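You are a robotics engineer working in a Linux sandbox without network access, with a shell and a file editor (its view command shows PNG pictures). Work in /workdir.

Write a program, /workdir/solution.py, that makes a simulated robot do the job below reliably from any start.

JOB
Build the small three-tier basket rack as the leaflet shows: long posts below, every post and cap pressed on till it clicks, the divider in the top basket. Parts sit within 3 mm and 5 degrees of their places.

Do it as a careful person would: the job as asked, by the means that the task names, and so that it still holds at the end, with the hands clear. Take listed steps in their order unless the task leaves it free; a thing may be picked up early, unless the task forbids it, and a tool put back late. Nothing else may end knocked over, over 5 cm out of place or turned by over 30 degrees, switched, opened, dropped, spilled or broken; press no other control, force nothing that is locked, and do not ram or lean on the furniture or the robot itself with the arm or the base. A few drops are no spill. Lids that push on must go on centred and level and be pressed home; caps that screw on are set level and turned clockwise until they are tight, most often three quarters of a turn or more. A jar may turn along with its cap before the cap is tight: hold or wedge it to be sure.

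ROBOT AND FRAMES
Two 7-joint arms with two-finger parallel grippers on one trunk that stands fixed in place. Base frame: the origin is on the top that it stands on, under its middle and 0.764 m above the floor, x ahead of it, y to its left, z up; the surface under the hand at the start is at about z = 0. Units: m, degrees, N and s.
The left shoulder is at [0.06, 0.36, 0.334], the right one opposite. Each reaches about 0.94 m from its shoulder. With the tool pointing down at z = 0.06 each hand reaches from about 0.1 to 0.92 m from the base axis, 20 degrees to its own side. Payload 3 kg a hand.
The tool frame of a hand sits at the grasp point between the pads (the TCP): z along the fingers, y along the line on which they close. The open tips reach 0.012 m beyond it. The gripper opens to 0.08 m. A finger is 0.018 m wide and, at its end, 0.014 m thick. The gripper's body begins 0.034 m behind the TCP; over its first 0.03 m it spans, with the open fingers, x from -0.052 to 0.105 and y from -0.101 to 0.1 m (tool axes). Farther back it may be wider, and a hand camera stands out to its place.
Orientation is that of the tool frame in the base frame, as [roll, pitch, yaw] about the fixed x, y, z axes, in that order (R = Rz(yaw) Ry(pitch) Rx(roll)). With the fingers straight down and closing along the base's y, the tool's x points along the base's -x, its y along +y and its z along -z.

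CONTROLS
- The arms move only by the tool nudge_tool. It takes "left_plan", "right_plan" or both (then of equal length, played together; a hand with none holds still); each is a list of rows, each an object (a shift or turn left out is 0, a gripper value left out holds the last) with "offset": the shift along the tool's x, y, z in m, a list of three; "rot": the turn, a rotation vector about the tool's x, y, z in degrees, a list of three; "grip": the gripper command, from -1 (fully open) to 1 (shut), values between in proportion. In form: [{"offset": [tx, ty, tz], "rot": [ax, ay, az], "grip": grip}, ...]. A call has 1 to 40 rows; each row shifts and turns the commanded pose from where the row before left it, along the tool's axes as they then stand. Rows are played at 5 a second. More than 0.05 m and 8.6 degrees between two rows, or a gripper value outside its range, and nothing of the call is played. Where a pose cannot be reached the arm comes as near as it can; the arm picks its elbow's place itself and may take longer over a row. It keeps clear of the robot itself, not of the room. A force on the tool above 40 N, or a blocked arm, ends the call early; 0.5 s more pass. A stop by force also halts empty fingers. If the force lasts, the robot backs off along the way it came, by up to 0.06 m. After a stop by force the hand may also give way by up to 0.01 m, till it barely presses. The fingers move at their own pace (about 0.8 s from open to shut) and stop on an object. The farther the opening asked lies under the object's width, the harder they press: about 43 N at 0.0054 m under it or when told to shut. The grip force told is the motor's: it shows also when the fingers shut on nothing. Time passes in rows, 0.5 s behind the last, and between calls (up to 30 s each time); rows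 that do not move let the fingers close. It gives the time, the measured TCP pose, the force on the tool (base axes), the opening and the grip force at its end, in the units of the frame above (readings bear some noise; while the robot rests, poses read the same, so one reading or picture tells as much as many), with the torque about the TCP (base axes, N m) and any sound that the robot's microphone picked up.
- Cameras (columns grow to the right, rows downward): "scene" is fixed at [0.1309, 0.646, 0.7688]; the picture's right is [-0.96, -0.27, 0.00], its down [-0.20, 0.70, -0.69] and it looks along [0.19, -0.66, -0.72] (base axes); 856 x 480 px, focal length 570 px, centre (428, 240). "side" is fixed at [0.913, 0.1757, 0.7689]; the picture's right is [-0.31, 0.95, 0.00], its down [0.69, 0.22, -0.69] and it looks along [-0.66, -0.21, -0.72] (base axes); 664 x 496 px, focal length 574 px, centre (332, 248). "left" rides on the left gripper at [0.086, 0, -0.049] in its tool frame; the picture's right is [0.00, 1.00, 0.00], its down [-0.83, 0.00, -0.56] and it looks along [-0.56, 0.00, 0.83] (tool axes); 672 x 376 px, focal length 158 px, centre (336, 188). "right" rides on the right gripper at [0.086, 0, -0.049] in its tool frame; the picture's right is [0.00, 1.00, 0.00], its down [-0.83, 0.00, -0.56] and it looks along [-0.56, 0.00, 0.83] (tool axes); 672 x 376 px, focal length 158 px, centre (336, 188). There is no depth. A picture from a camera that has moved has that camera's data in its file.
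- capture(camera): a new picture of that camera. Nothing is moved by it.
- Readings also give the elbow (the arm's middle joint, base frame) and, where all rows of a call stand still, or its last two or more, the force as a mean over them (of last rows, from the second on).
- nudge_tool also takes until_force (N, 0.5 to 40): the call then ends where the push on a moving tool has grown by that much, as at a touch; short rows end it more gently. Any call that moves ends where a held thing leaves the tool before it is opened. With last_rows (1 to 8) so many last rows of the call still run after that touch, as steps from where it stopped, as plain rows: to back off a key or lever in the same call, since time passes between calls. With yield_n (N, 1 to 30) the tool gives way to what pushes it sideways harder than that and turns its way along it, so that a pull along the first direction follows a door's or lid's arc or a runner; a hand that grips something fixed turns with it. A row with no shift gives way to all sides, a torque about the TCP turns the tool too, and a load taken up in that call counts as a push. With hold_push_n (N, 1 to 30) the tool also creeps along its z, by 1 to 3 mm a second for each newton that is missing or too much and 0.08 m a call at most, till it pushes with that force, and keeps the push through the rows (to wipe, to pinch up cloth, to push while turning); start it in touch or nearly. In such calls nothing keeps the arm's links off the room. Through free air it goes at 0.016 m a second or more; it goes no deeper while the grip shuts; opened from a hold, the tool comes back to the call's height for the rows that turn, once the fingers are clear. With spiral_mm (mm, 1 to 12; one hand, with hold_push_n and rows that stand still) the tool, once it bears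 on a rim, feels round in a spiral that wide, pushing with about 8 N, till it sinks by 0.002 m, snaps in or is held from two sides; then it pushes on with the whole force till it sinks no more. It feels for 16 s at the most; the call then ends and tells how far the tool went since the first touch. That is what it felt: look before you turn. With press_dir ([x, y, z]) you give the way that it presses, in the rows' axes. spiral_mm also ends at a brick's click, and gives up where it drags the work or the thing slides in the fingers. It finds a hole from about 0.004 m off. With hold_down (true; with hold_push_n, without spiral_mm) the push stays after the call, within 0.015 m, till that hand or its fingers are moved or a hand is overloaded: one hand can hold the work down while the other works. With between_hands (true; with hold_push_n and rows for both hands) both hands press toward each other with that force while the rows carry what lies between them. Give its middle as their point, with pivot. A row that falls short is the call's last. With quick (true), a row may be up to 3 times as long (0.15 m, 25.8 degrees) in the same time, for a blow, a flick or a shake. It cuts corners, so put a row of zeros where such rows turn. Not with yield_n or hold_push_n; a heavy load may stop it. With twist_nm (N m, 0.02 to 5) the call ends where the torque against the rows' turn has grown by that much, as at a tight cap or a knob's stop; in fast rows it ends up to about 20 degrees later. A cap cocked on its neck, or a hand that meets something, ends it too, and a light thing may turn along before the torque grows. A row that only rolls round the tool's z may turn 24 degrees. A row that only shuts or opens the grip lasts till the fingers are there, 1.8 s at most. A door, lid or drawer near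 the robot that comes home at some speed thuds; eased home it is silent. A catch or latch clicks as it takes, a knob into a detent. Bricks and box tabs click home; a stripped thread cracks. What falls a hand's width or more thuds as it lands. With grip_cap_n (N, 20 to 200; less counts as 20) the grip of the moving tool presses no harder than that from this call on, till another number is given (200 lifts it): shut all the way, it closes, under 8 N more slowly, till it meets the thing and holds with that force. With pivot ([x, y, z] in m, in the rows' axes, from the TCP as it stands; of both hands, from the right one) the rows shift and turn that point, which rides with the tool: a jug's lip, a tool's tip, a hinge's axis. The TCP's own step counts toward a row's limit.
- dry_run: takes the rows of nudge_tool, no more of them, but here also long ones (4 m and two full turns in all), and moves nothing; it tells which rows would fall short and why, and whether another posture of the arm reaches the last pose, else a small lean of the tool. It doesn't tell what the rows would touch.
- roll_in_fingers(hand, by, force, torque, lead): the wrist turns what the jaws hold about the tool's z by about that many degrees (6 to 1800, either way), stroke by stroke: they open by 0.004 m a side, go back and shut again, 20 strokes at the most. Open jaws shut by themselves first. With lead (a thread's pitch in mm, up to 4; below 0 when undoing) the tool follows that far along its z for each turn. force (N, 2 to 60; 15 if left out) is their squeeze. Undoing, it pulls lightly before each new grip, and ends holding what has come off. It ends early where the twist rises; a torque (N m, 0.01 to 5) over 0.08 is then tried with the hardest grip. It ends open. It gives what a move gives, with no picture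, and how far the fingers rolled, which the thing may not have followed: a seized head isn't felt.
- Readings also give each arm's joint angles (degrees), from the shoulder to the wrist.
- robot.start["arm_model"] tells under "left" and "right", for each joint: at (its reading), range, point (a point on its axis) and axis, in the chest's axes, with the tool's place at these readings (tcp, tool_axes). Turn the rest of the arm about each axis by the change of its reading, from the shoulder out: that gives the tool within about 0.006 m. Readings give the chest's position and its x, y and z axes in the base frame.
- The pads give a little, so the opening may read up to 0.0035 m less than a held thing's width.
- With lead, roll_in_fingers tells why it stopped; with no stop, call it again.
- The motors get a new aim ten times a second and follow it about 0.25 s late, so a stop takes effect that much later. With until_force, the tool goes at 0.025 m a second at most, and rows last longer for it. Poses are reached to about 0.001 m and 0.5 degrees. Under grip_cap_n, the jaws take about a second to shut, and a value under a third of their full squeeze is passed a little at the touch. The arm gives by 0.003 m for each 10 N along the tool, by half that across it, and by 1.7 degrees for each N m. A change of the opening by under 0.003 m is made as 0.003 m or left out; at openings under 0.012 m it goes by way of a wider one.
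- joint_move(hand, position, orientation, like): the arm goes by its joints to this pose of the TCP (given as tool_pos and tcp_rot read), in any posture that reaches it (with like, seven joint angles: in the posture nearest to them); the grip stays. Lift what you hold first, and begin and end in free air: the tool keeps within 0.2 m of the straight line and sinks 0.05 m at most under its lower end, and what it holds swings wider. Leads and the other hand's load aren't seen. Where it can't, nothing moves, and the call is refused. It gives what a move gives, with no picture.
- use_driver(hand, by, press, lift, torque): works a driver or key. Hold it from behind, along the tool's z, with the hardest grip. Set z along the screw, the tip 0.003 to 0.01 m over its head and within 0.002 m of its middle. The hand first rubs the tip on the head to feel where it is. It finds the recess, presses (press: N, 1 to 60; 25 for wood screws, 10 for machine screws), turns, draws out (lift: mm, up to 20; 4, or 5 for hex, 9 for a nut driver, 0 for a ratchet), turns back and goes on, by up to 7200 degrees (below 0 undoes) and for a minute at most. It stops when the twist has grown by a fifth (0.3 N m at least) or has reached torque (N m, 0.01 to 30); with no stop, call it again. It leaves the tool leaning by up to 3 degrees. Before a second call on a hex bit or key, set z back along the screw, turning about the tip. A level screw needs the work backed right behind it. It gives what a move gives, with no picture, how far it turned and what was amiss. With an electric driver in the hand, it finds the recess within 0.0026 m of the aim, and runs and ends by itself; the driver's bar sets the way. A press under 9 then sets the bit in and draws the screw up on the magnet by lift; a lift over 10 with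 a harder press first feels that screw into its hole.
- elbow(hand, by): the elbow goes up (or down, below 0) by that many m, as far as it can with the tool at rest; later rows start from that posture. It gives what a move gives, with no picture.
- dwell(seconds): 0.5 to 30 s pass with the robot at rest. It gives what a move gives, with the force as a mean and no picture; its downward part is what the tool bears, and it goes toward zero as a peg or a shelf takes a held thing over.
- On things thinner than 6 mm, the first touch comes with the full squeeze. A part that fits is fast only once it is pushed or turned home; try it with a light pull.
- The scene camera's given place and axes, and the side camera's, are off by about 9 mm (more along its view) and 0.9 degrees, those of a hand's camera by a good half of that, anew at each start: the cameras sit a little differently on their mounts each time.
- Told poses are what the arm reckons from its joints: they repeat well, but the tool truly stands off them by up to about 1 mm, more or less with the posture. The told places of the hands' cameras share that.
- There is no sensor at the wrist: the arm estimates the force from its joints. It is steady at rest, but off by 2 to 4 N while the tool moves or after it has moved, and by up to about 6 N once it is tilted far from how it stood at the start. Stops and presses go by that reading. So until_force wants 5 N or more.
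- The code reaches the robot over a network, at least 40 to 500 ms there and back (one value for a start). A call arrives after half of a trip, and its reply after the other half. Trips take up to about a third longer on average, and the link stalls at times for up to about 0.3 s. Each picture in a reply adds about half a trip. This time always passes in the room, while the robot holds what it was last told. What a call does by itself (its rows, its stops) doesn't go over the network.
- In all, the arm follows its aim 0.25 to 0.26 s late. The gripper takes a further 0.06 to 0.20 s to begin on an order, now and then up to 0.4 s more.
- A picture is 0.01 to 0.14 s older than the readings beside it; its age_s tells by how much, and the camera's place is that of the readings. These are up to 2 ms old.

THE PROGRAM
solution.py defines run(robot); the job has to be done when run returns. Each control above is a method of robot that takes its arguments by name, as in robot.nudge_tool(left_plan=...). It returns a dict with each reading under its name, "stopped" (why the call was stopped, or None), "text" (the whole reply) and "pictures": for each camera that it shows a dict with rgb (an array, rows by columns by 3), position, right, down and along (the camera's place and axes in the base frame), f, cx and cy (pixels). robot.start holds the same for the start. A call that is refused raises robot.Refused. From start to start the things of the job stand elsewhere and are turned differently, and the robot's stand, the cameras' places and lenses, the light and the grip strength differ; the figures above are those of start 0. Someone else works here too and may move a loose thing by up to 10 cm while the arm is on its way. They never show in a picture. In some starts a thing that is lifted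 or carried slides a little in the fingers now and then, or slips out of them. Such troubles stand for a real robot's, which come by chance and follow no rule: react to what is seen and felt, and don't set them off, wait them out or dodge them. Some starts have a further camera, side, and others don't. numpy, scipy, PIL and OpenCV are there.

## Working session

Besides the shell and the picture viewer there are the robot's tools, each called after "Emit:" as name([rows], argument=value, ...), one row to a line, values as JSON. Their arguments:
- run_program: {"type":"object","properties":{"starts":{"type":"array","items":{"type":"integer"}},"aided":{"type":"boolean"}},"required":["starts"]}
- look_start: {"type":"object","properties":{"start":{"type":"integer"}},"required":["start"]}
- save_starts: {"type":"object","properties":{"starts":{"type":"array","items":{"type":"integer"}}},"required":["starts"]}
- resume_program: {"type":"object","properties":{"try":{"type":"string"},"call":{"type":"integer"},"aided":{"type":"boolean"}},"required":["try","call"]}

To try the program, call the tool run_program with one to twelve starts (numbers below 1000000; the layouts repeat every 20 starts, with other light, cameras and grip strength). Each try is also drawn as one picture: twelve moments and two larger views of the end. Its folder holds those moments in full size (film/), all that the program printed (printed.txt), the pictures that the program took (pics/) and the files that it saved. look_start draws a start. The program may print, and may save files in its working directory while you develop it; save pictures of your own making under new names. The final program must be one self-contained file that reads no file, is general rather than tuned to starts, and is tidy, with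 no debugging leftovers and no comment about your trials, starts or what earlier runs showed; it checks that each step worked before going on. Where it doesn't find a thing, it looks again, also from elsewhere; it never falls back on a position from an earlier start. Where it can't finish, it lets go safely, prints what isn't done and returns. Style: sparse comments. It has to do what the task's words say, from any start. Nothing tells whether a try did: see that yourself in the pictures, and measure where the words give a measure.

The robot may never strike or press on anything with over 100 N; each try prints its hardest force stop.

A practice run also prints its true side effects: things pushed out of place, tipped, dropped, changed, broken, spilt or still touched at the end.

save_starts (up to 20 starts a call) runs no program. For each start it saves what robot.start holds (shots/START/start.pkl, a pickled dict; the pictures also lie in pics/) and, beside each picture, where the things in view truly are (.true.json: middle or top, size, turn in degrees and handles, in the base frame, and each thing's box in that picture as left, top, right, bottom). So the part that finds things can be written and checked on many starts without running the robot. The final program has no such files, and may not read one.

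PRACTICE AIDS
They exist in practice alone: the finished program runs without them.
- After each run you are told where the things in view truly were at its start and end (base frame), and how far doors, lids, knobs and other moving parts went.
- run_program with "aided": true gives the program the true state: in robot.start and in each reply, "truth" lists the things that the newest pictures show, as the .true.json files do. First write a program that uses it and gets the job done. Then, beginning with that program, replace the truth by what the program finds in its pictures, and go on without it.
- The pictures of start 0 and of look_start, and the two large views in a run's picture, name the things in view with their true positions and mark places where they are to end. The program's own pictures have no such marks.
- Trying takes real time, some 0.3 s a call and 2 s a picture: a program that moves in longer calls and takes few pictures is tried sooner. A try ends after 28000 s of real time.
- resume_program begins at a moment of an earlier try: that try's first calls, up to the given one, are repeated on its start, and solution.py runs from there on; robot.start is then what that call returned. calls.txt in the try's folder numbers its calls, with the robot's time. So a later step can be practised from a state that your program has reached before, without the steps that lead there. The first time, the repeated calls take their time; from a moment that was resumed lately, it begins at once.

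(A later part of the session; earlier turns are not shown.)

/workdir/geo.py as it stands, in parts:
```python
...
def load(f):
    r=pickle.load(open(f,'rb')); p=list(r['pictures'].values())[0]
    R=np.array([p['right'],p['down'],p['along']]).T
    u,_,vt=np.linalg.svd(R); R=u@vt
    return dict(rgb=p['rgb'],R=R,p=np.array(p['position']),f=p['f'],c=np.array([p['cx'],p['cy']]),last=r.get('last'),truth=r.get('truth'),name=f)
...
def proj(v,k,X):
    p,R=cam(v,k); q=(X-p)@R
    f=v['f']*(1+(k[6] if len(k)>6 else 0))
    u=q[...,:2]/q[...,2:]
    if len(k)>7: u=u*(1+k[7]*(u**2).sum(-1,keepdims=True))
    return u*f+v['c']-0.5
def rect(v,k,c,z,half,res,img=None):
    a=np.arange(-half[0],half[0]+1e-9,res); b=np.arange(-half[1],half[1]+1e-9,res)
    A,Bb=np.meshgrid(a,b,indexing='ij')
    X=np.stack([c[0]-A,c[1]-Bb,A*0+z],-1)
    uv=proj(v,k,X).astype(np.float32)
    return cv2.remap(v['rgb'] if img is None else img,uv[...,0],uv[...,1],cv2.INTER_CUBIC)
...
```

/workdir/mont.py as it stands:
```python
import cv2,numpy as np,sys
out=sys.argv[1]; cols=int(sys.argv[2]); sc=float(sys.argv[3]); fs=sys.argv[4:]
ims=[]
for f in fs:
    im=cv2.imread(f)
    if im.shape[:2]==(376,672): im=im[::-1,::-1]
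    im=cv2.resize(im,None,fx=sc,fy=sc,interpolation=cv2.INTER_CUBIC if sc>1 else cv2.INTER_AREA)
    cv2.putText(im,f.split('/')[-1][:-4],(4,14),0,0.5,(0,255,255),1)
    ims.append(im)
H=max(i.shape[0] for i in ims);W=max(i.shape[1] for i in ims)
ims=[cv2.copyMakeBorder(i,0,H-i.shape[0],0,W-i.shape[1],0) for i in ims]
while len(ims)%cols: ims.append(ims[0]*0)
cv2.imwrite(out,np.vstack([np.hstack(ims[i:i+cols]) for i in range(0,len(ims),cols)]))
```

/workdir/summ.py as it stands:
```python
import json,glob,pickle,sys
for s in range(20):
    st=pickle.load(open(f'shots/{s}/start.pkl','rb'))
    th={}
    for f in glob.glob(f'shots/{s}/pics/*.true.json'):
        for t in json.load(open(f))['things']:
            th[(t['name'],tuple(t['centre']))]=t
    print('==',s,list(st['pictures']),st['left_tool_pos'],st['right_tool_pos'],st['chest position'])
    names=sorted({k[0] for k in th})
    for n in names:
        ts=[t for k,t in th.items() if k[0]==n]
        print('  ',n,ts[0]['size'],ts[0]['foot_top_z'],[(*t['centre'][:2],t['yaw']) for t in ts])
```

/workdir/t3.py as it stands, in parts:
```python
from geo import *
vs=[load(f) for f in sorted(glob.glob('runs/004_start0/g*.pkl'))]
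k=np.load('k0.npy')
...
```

Emit:
run_program(starts=[0], aided=true)

```text
start 0: the program ran to its end; ended at 83 s after 62 calls; force stops 3, the hardest at 49 N; side effects: none; picture: runs/006_start0/film.png
truly, at the start (base frame, m): small footed basket middle [0.31, 0.02, 0.041], turned -90.0 degrees; small basket middle [0.41, 0.265, 0.032], turned -90.0 degrees; small basket middle [0.41, -0.225, 0.032], turned -90.0 degrees; basket divider middle [0.45, -0.04, 0.035], turned -90.0 degrees; long post middle [0.26, 0.185, 0.06], turned -90.0 degrees; long post middle [0.26, 0.235, 0.06], turned -90.0 degrees; long post middle [0.26, 0.285, 0.06], turned -90.0 degrees; long post middle [0.26, 0.335, 0.06], turned -90.0 degrees; short post middle [0.26, -0.145, 0.05], turned -90.0 degrees; short post middle [0.26, -0.195, 0.05], turned -90.0 degrees; short post middle [0.26, -0.245, 0.05], turned -90.0 degrees; short post middle [0.26, -0.295, 0.05], turned -90.0 degrees; post cap middle [0.43, -0.087, 0.02], turned 64.0 degrees; post cap middle [0.505, 0.167, 0.02], turned 63.0 degrees; post cap middle [0.479, 0.107, 0.02], turned -170.0 degrees; post cap middle [0.306, 0.217, 0.02], turned -78.0 degrees
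truly, at the end (base frame, m): small footed basket middle [0.311, 0.02, 0.041], turned -90.0 degrees; small basket middle [0.41, 0.265, 0.032], turned -90.0 degrees; small basket middle [0.395, -0.213, 0.032], turned -94.0 degrees; basket divider middle [0.45, -0.061, 0.019], turned 90.0 degrees; long post middle [0.26, 0.185, 0.06], turned -90.0 degrees; long post middle [0.26, 0.235, 0.06], turned -90.0 degrees; long post middle [0.26, 0.285, 0.06], turned -90.0 degrees; long post middle [0.26, 0.335, 0.06], turned -90.0 degrees; short post middle [0.261, -0.145, 0.05], turned -90.0 degrees; short post middle [0.261, -0.195, 0.05], turned -90.0 degrees; short post middle [0.261, -0.245, 0.05], turned -90.0 degrees; short post middle [0.261, -0.295, 0.05], turned -90.0 degrees; post cap middle [0.429, -0.092, 0.02], turned 57.0 degrees; post cap middle [0.506, 0.167, 0.02], turned 63.0 degrees; post cap middle [0.479, 0.107, 0.02], turned -166.0 degrees; post cap middle [0.306, 0.217, 0.02], turned -78.0 degrees
, 9.3] T [-0.24, -0.17, -0.13] w 0.0099 42.3  ['stops so far: 1, the hardest at 49 N']
grip 0.036 t 24.2 [0.4021, -0.1196, 0.057] [176.6, -3.4, 175.5] F [0.0, -1.4, -0.3] T [0.11, 0.1, -0.09] w 0.0357 0.1  ['stops so far: 1, the hardest at 49 N']
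go right [ 0.45  -0.04   0.054] t 28.1 [0.4498, -0.0405, 0.0501] [179.4, -0.4, 180.0] F [-0.9, -0.1, 3.1] T [0.01, -0.03, -0.04] w 0.0357 0.1  ['stops so far: 1, the hardest at 49 N']
grip 0 t 29.4 [0.4496, -0.0404, 0.0504] [179.3, -0.4, -180.0] F [-1.0, -0.1, 3.3] T [0.0, 0.03, -0.05] w 0.0029 43.2  ['stops so far: 1, the hardest at 49 N']
go right [ 0.45  -0.04   0.304] t 31.4 [0.4504, -0.0425, 0.3009] [179.4, -0.5, -180.0] F [-0.2, -1.3, 0.0] T [0.15, 0.09, -0.12] w 0.0029 42.8  ['stops so far: 1, the hardest at 49 N']
   T basket divider [0.451, -0.042, 0.285] -90.0 1 [0.259, 0.312]
go right [ 0.45  -0.04   0.054] t 40.2 [0.4491, -0.036, 0.0621] [175.4, -1.2, 177.5] F [-0.3, -0.8, 2.6] T [0.08, -0.19, -0.1] w 0.0029 43.1 stopped in row 6 (right hand): the force on the tool passed its limit at 46 N (the readings are from after the stop); the commanded pose is now the measured one ['stops so far: 3, the hardest at 49 N', 'stopped in row 6 (right hand): the force on the tool passed its limit at 46 N (the readings are from after the stop); the commanded pose is now the measured one']
grip 0.036 t 41.4 [0.4491, -0.0361, 0.062] [175.4, -1.2, 177.5] F [-0.6, -1.1, 0.9] T [0.07, -0.01, -0.07] w 0.036 0.1  ['stops so far: 3, the hardest at 49 N']
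go right [0.479 0.107 0.024] t 49.2 [0.4791, 0.1072, 0.0247] [-179.9, 0.0, 90.0] F [0.6, -0.4, 0.5] T [-0.01, 0.09, 0.03] w 0.036 0.0  ['stops so far: 3, the hardest at 49 N']
grip 0 t 50.3 [0.4789, 0.107, 0.0244] [-179.9, 0.0, 90.0] F [0.6, -0.3, 0.5] T [-0.03, 0.1, 0.0] w 0.0177 43.2  ['stops so far: 3, the hardest at 49 N']
go right [0.479 0.107 0.024] t 72.5 [0.4794, 0.1065, 0.0249] [-179.9, -0.2, 90.1] F [-0.3, 0.3, 0.3] T [-0.06, 0.05, 0.02] w 0.0177 43.1  ['stops so far: 3, the hardest at 49 N']
grip 0.036 t 73.5 [0.4791, 0.1063, 0.0244] [-179.9, -0.2, 90.1] F [-0.1, 0.5, 0.4] T [-0.05, 0.05, 0.0] w 0.0357 0.2  ['stops so far: 3, the hardest at 49 N']
go right [0.26  0.185 0.082] t 77.1 [0.455, 0.1155, 0.1763] [179.9, 0.0, 75.1] F [0.6, -2.3, 1.4] T [0.26, 0.14, 0.04] w 0.0357 0.1  ['stops so far: 3, the hardest at 49 N']
grip 0 t 78.4 [0.455, 0.1155, 0.1763] [179.9, 0.0, 75.1] F [0.6, -2.4, 1.4] T [0.27, 0.14, 0.03] w 0.0 33.5  ['stops so far: 3, the hardest at 49 N']
```

```bash
cd /workdir; head -12 runs/006_start0/printed.txt | cut -c1-220; R=runs/006_start0; python3 - <<'E'
import cv2,numpy as np
ims=[]
for n in ['s0','s1','s2','s3','s4','s5','s6','s7','s8']:
    im=cv2.imread(f'runs/006_start0/{n}.png')[::-1,::-1][98:278,216:456]
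    ims.append(cv2.resize(np.clip(im*1.3,0,255).astype(np.uint8),None,fx=2.6,fy=2.6,interpolation=cv2.INTER_CUBIC))
cv2.imwrite('v/a.png',np.vstack([np.hstack(ims[i:i+3]) for i in range(0,9,3)]))
E
python3 mont.py v/b.png 3 0.95 $R/{b0,b1,d1,c0,c1,c2,p0,p1,p2}.png
```

```text
go right [ 0.41  -0.129  0.056] t 6.7 [0.4101, -0.1287, 0.0554] [-180.0, -0.1, 179.8] F [0.2, -1.3, 0.7] T [0.17, 0.07, 0.0] w 0.0365 0.1  
grip 0 t 8.0 [0.4101, -0.1288, 0.0559] [-179.7, -0.1, 179.9] F [0.2, -1.3, 1.8] T [-0.03, 0.06, -0.01] w 0.0096 42.7  
go right [ 0.41  -0.129  0.306] t 9.9 [0.4099, -0.1293, 0.3059] [179.9, -0.2, 179.9] F [-0.3, -1.2, -0.4] T [0.12, 0.04, -0.13] w 0.0087 42.9  
   T small basket [0.41, 0.265, 0.032] -90.0 0 [0.009, 0.055]
   T small basket [0.41, -0.221, 0.268] -90.0 9 [0.23, 0.306]
go right [ 0.41  -0.129  0.056] t 22.2 [0.4022, -0.1191, 0.0568] [176.0, -3.2, 175.6] F [-1.8, -2.7, 9.3] T [-0.24, -0.17, -0.13] w 0.0099 42.3  ['stops so far: 1, the hardest at 49 N']
grip 0.036 t 24.2 [0.4021, -0.1196, 0.057] [176.6, -3.4, 175.5] F [0.0, -1.4, -0.3] T [0.11, 0.1, -0.09] w 0.0357 0.1  ['stops so far: 1, the hardest at 49 N']
go right [ 0.45  -0.04   0.054] t 28.1 [0.4498, -0.0405, 0.0501] [179.4, -0.4, 180.0] F [-0.9, -0.1, 3.1] T [0.01, -0.03, -0.04] w 0.0357 0.1  ['stops so far: 1, the hardest at 49 N']
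grip 0 t 29.4 [0.4496, -0.0404, 0.0504] [179.3, -0.4, -180.0] F [-1.0, -0.1, 3.3] T [0.0, 0.03, -0.05] w 0.0029 43.2  ['stops so far: 1, the hardest at 49 N']
go right [ 0.45  -0.04   0.304] t 31.4 [0.4504, -0.0425, 0.3009] [179.4, -0.5, -180.0] F [-0.2, -1.3, 0.0] T [0.15, 0.09, -0.12] w 0.0029 42.8  ['stops so far: 1, the hardest at 49 N']
   T basket divider [0.451, -0.042, 0.285] -90.0 1 [0.259, 0.312]
go right [ 0.45  -0.04   0.054] t 40.2 [0.4491, -0.036, 0.0621] [175.4, -1.2, 177.5] F [-0.3, -0.8, 2.6] T [0.08, -0.19, -0.1] w 0.0029 43.1 stopped in row 6 (right hand): the force on the tool passed its limit at 46 N (
```

View /workdir/v/a.png

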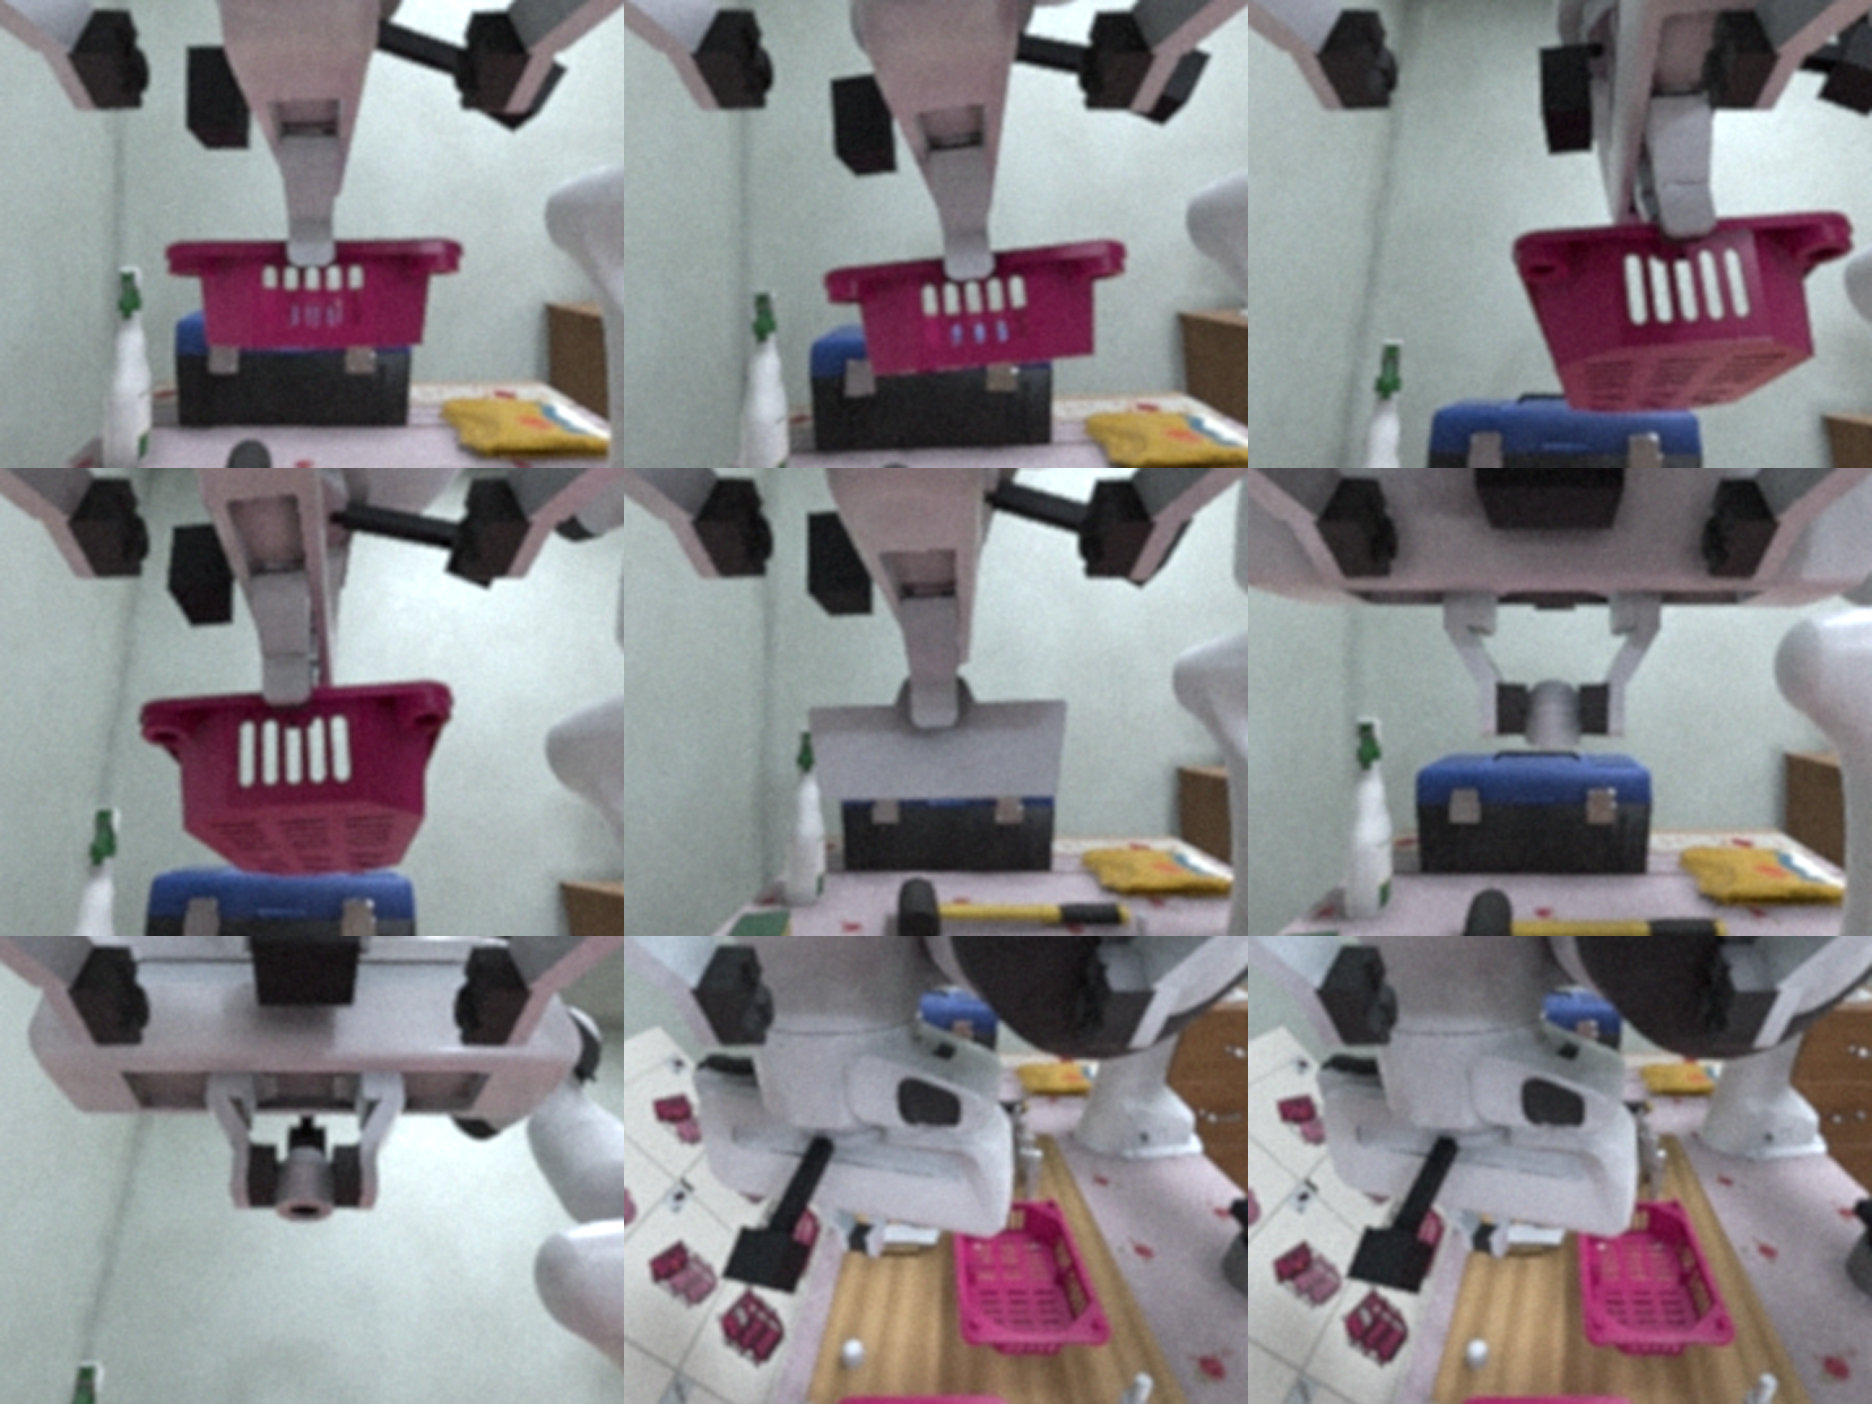

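View /workdir/v/b.png

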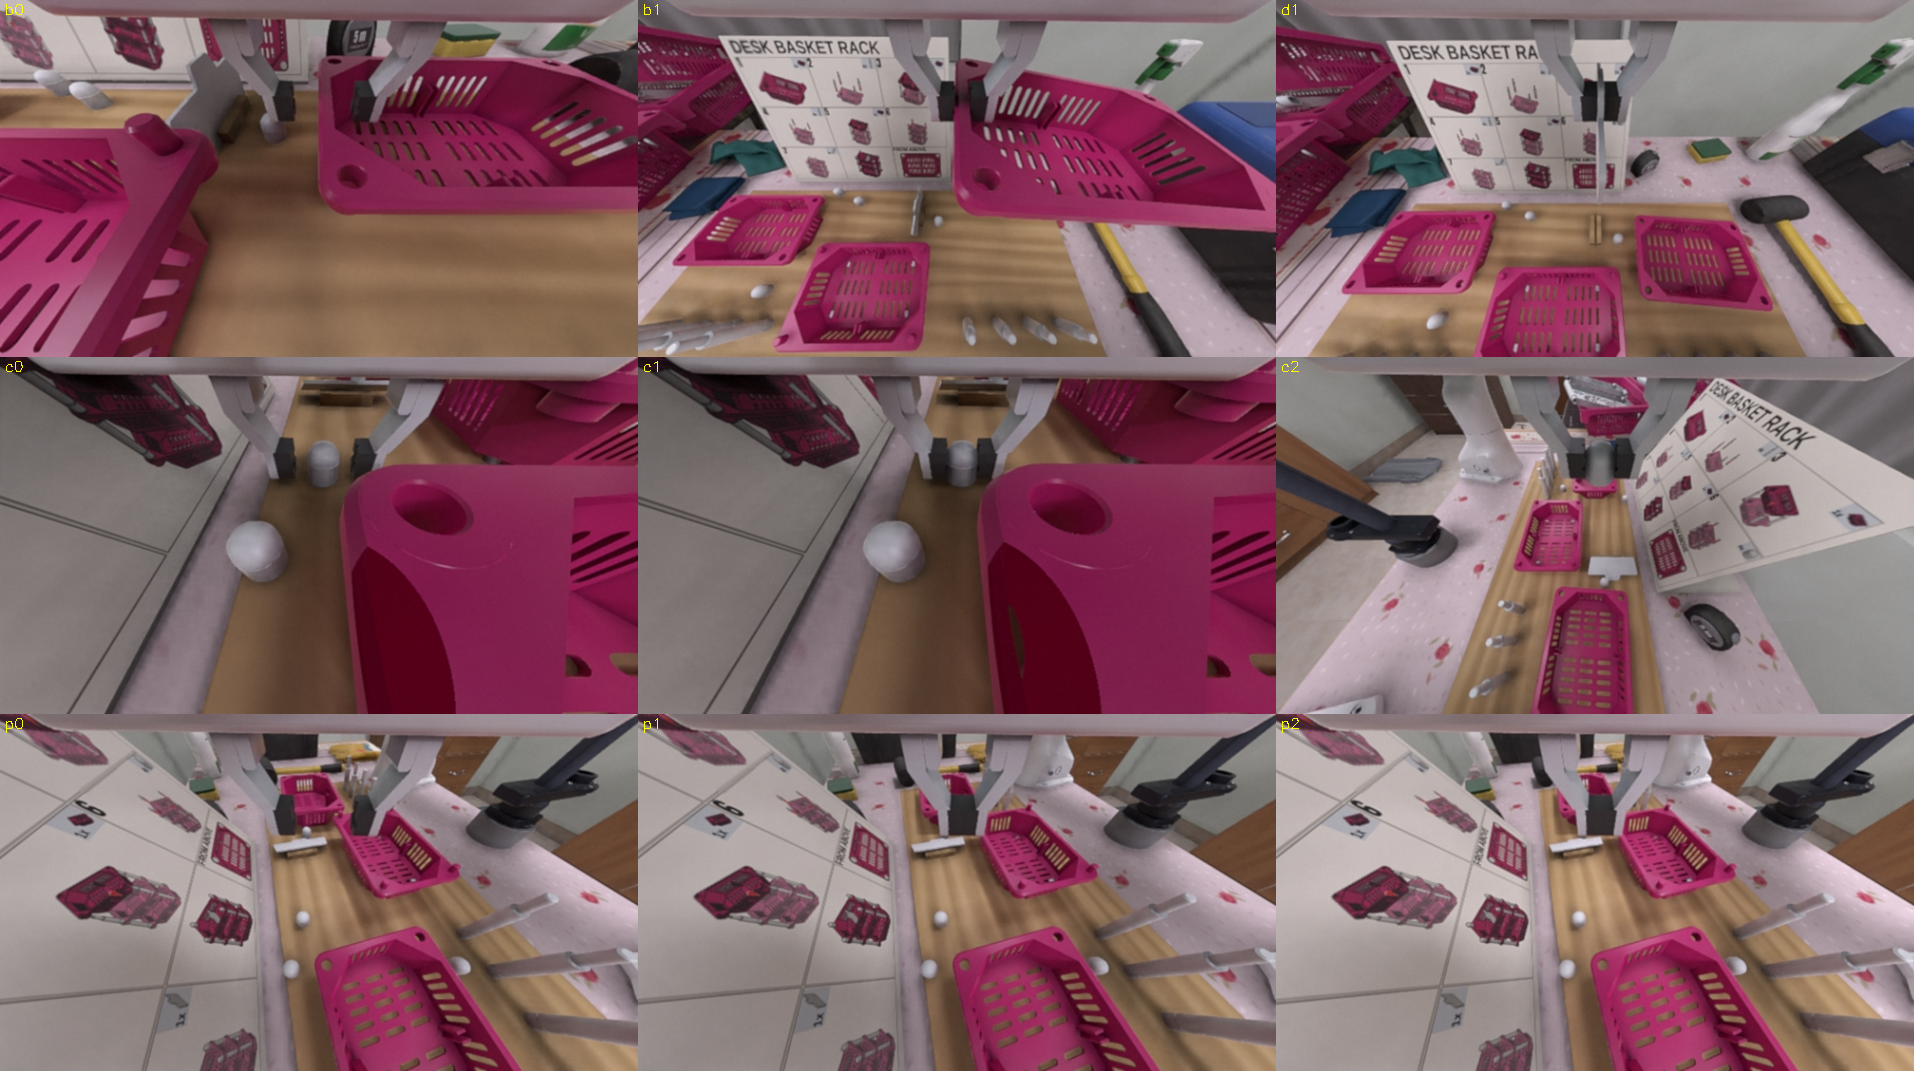

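```bash
cd /workdir
cat > t4.py <<'E'
from geo import *
from scipy.ndimage import map_coordinates
vs=[load(f) for f in sorted(glob.glob('runs/004_start0/g*.pkl'))]
def edge(v,k,X,T,N,r=2.5,W=np.eye(3)):
    uv=proj(v,k,X); t=proj(v,k,X+T*1e-4)-uv; t/=np.linalg.norm(t,axis=1,keepdims=True)
    n=np.c_[t[:,1],-t[:,0]]; n*=np.sign(((proj(v,k,X+N*1e-4)-uv)*n).sum(1))[:,None]
    s=np.arange(-r-1,r+1.01,0.25)
    P=uv[:,None,None]+n[:,None,None]*s[None,:,None,None]+t[:,None,None]*np.array([-1.5,-.5,.5,1.5])[None,None,:,None]
    P=P.astype(np.float32).reshape(len(X),-1,2)
    c=cv2.remap(v['rgb'].astype(np.float32),P[...,0],P[...,1],cv2.INTER_CUBIC).reshape(len(X),len(s),4,3).mean(2)@W
    g=np.linalg.norm(c[:,8:]-c[:,:-8],axis=2); i=g[:,1:-1].argmax(1)+1; a=np.arange(len(X))
    d=0.5*(g[a,i-1]-g[a,i+1])/(g[a,i-1]-2*g[a,i]+g[a,i+1]-1e-6)
    off=s[4:-4][i]+0.25*np.clip(d,-1,1)
    ok=(i>1)&(i<g.shape[1]-2)&(uv[:,0]>5)&(uv[:,0]<666)&(uv[:,1]>5)&(uv[:,1]<240)
    return uv+n*off[:,None],n,g[a,i],ok,off
def octa(a,b,c):
    V=np.array([(a,b-c),(a-c,b),(c-a,b),(-a,b-c),(-a,c-b),(c-a,-b),(a-c,-b),(a,c-b)])
    V=np.c_[V[:,::-1],np.zeros(8)]; X=[];T=[]
    for i in range(8):
        p,q=V[i],V[(i+1)%8]; n=12 if i in(1,5) else 6
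        for f in np.linspace(.15,.85,n): X.append(p+(q-p)*f);T.append((q-p)/np.linalg.norm(q-p))
    X=np.array(X);T=np.array(T);N=np.cross(T,[0,0,1]);N*=np.sign((N*X).sum(1))[:,None]
    return X,T,N
def slots(px,py,w,l):
    X=[];T=[];N=[]
    for x in(-px,0,px):
        for j in(-5,-4,-3,-2,-1,1,2,3,4,5):
            for s in(-1,1):
                X.append((x,j*py+s*w,0));T.append((1,0,0));N.append((0,s,0))
    return np.array(X),np.array(T,float),np.array(N,float)
if __name__=='__main__':
  k=np.load('k0.npy')
  x=np.r_[k,0,0,0.3105,0.0212,0.060,0,0.4103,0.2659,0.055,0,0.0915,0.0595,0.032]
  def place(x,j,X,vec=False):
    p=x[8+4*j:12+4*j];R=Rot.from_euler('z',p[3]).as_matrix()
    return X@R.T+(0 if vec else p[:3])
  for free in ([],[],[],[6],[6,7]):
    obs=[]
    for i,v in enumerate(vs):
        j=int(i>=11);X,T,N=octa(*x[16:19])
        uv,n,g,ok,off=edge(v,x[:8],place(x,j,X),place(x,j,T,1),place(x,j,N,1))
        ok&=g>14; obs.append((j,uv,n,ok))
    idx=[a for a in range(19) if a not in(6,7) or a in free]
    def f(y,per=False):
        z=x.copy();z[idx]=y;X,T,N=octa(*z[16:19])
        o=[((proj(v,z[:8],place(z,j,X))-uv)*n).sum(1)[ok] for v,(j,uv,n,ok) in zip(vs,obs)]
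        return o if per else np.concatenate(o)
    r=least_squares(f,x[idx],loss='cauchy',f_scale=0.3,x_scale='jac');x[idx]=r.x
    print(free,x,len(r.fun),np.median(abs(r.fun))*1.48)
    if not free: np.save('x0.npy',x)
  print([round(np.median(abs(o))*1.48,2) for o in f(r.x,True)])
E
python3 t4.py
```

```text
[] [-0.0022  0.002  -0.0066  0.0091 -0.0032 -0.0003  0.      0.      0.3107  0.0212  0.0593 -0.0004  0.4104  0.266   0.0544 -0.0001  0.0911  0.0594  0.0324] 1034 0.21762566583995097
[] [-0.0022  0.0019 -0.0065  0.009  -0.0031 -0.0001  0.      0.      0.3107  0.0212  0.0592 -0.0004  0.4104  0.266   0.0544 -0.0002  0.0911  0.0594  0.0324] 1032 0.21421861978230092
[] [-0.0022  0.0019 -0.0065  0.009  -0.0031 -0.0001  0.      0.      0.3107  0.0212  0.0592 -0.0003  0.4104  0.266   0.0544 -0.0002  0.0911  0.0594  0.0324] 1032 0.2149612964809736
[6] [-0.0022  0.0018 -0.0063  0.0083 -0.003  -0.0002  0.0036  0.      0.3107  0.0212  0.0591 -0.0003  0.4104  0.266   0.0543 -0.0002  0.0907  0.0591  0.0323] 1032 0.20814439018501307
[6, 7] [-0.0022  0.0017 -0.0058  0.0078 -0.003  -0.0002  0.0007 -0.0048  0.3107  0.0212  0.059  -0.0002  0.4104  0.266   0.0542 -0.0001  0.0909  0.0592  0.0323] 1033 0.2151190268714586
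[np.float64(0.16), np.float64(0.21), np.float64(0.16), np.float64(0.16), np.float64(0.13), np.float64(0.33), np.float64(0.12), np.float64(0.3), np.float64(0.2), np.float64(0.14), np.float64(0.34), np.float64(0.37), np.float64(0.38), np.float64(0.13), np.float64(0.22), np.float64(0.21), np.float64(0.24), np.float64(0.22), np.float64(0.28), np.float64(0.25)]
```

```bash
cd /workdir; python3 - <<'E'
import cv2,numpy as np
def crop(f,y,x,h=70,w=100,s=6):
    im=cv2.imread(f)[::-1,::-1][y:y+h,x:x+w]
    return cv2.resize(np.clip(im*1.4,0,255).astype(np.uint8),None,fx=s,fy=s,interpolation=cv2.INTER_NEAREST)
def big(f,y,x,h=140,w=200): return crop(f,y,x,h,w,3)
ims=[big('runs/005_start0/b0.png',70,240),big('runs/005_start0/c0.png',100,240),crop('runs/005_start0/c0.png',160,290),
     big('runs/006_start0/b0.png',90,60),big('runs/006_start0/b0.png',90,300),crop('runs/006_start0/c0.png',165,225),
     crop('runs/006_start0/s5.png',160,285),crop('runs/006_start0/s0.png',175,275),crop('runs/006_start0/s3.png',175,265)]
cv2.imwrite('v/a.png',np.vstack([np.hstack(ims[i:i+3]) for i in range(0,9,3)]))
im=cv2.imread('runs/005_start0/b0.png')[::-1,::-1]
print(im[170,325:355,::-1].T)
E
```

```text
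[[116 116 112 111 110 100  92  92  90  91  93  92  91  89  89  90  89  89
   90  90  90  97 101  93  88  88  87  88  86  83]
 [ 93  96  92  90  90  82  76  76  75  77  79  79  78  76  76  78  76  77
   78  77  77  82  85  76  71  71  72  71  70  67]
 [ 74  76  74  74  77  74  69  71  71  72  76  75  75  74  75  76  75  76
   77  76  75  79  78  66  59  57  57  57  56  53]]
```

View /workdir/v/a.png

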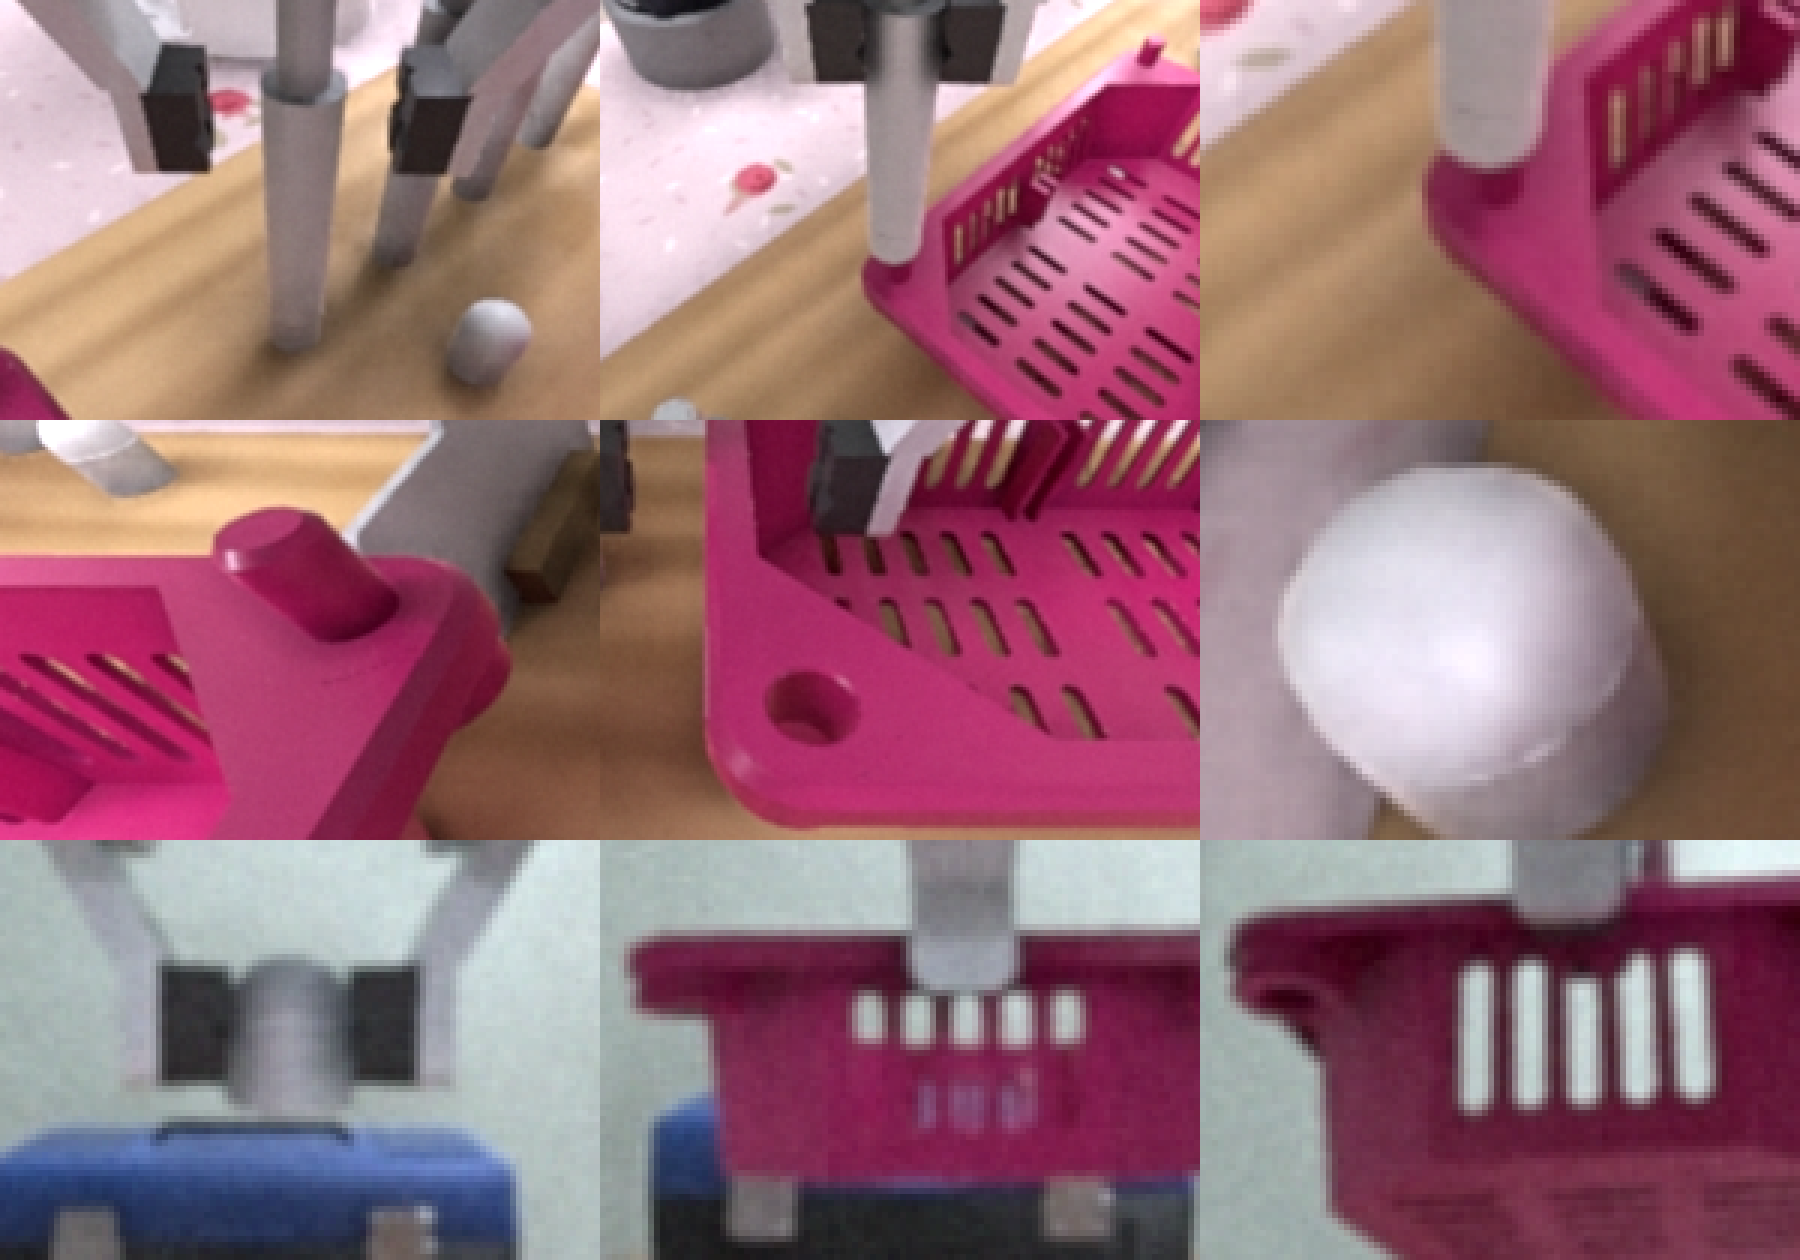

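```bash
cd /workdir; cat > t5.py <<'E'
from geo import *
import json
def lc(c): c=np.maximum(c.astype(float),1); return np.log(c[...,0]/c[...,2]),np.log(c[...,0]/c[...,1])
k=np.load('k0.npy')
o=[]
for f in sorted(glob.glob('runs/004_start0/g*.pkl')):
    v=load(f); im=rect(v,k,(0.35,0.02),0.009,(0.15,0.35),0.002).reshape(-1,3); a,b=lc(im); m=(a>0.3)&(b<0.5)&(im.sum(1)>60)
    o.append((np.median(a[m]),np.median(b[m])))
print(np.array(o).T.round(2))
ims=[]
for s in range(20):
    st=pickle.load(open(f'shots/{s}/start.pkl','rb')); row=[]
    for h in('left','right'):
        p=st['pictures'][h]; R=np.array([p['right'],p['down'],p['along']]).T
        Rt=np.array(st['chest axes']).T@np.array(st['arm_model'][h]['tool_axes']).T
        rel=Rt.T@R; off=Rt.T@(p['position']-np.array(st[h+'_tool_pos']))
        im=p['rgb'][:110].reshape(-1,3); a,b=lc(im); m=(a>0.35)&(b<0.5)&(b>0.05)&(im.sum(1)>100)
        body=np.median(p['rgb'][340:370,250:420].reshape(-1,3),0)
        row+=[off,np.degrees(np.arctan2(-rel[0,2],rel[2,2])).round(2),rel[:,0],p['f'],np.round([np.median(a[m]),np.median(b[m])],2),np.round(lc(body),2)]
    print(s,*row) if s<4 else print(s,row[1],row[3],row[4],row[5],row[7],row[9],row[10],row[11])
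    t=[t for t in json.load(open(f'shots/{s}/pics/000_scene.true.json'))['things'] if 'footed' in t['name']][0]
    c=[c for c in('scene','side') if st['pictures'][c]['position'][0]<0.6]
    if c:
        p=st['pictures'][c[0]]; v=dict(rgb=p['rgb'],R=np.array([p['right'],p['down'],p['along']]).T,p=p['position'],f=p['f'],c=np.array([p['cx'],p['cy']]))
        ims.append(rect(v,np.zeros(6),np.array(t['centre'][:2])+[0.07,0],0.005,(0.25,0.55),0.0025)[:,:,::-1])
ims=ims[:16]
cv2.imwrite('v/a.png',np.vstack([np.hstack(ims[i:i+4]) for i in range(0,16,4)]))
E
python3 t5.py
```

```text
[[0.44 0.44 0.44 0.46 0.45 0.45 0.45 0.44 0.44 0.42 0.44 0.44 0.45 0.46 0.43 0.41 0.43 0.45 0.42 0.43]
 [0.17 0.17 0.17 0.17 0.18 0.17 0.18 0.17 0.18 0.17 0.17 0.18 0.18 0.18 0.17 0.15 0.16 0.18 0.16 0.17]]
0 [ 0.0855  0.0008 -0.0488] 34.28 [-0.0005  1.     -0.0006] 158.4 [0.44 0.17] [-0.07 -0.01] [ 0.0859 -0.0001 -0.0491] 34.29 [-0.0003  1.     -0.0008] 158.4 [0.53 0.26] [0.1  0.12]
1 [ 0.0864  0.0006 -0.049 ] 34.21 [ 0.0004  1.     -0.0005] 158.4 [0.73 0.31] [0.15 0.08] [ 0.0861 -0.0001 -0.0494] 34.2 [ 0.0003  1.     -0.0004] 158.4 [0.7  0.28] [0.26 0.14]
2 [ 0.0859 -0.0008 -0.0489] 34.22 [-0.0012  1.      0.001 ] 158.4 [0.67 0.28] [0.13 0.08] [ 0.0858  0.     -0.0493] 34.22 [-0.0012  1.      0.0008] 158.4 [0.63 0.27] [0.16 0.1 ]
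3 [ 0.0859  0.0006 -0.0489] 34.22 [-0.0007  1.      0.0013] 158.4 [0.6  0.23] [0.08 0.02] [ 0.0861  0.0002 -0.0494] 34.21 [-0.0005  1.      0.0012] 158.4 [0.59 0.24] [0.12 0.06]
4 34.18 158.4 [0.55 0.22] [0.08 0.05] 34.16 158.4 [0.58 0.24] [0.14 0.09]
5 34.12 158.4 [0.69 0.3 ] [0.16 0.1 ] 34.11 158.4 [0.63 0.26] [0.13 0.  ]
6 34.19 158.4 [0.67 0.32] [0.16 0.09] 34.19 158.4 [0.55 0.25] [ 0.04 -0.01]
7 34.27 158.4 [0.66 0.27] [0.1  0.06] 34.24 158.4 [0.66 0.28] [0.19 0.11]
8 34.19 158.4 [0.6  0.26] [0.11 0.07] 34.2 158.4 [0.63 0.27] [0.16 0.1 ]
9 34.21 158.4 [0.6 0.3] [0.07 0.07] 34.21 158.4 [0.58 0.26] [0.06 0.01]
10 34.33 158.4 [0.66 0.27] [0.13 0.08] 34.33 158.4 [0.59 0.25] [0.03 0.03]
11 34.17 158.4 [0.62 0.27] [0.11 0.06] 34.16 158.4 [0.56 0.24] [0.08 0.  ]
12 34.12 158.4 [0.77 0.35] [0.3 0.2] 34.13 158.4 [0.51 0.21] [0.06 0.04]
13 34.33 158.4 [0.53 0.22] [0.09 0.07] 34.33 158.4 [0.65 0.28] [0.14 0.09]
14 34.25 158.4 [0.6  0.25] [0.08 0.05] 34.27 158.4 [0.61 0.25] [0.12 0.06]
15 34.23 158.4 [0.67 0.26] [0.12 0.05] 34.22 158.4 [0.62 0.25] [0.22 0.13]
16 34.21 158.4 [0.61 0.28] [0.11 0.08] 34.21 158.4 [0.59 0.25] [0.09 0.05]
17 34.19 158.4 [0.55 0.2 ] [0.03 0.  ] 34.19 158.4 [0.55 0.21] [0.08 0.02]
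18 34.15 158.4 [0.57 0.25] [0.07 0.06] 34.16 158.4 [0.63 0.28] [0.15 0.1 ]
19 34.2 158.4 [0.57 0.25] [0.05 0.02] 34.19 158.4 [0.52 0.2 ] [0.04 0.03]
```

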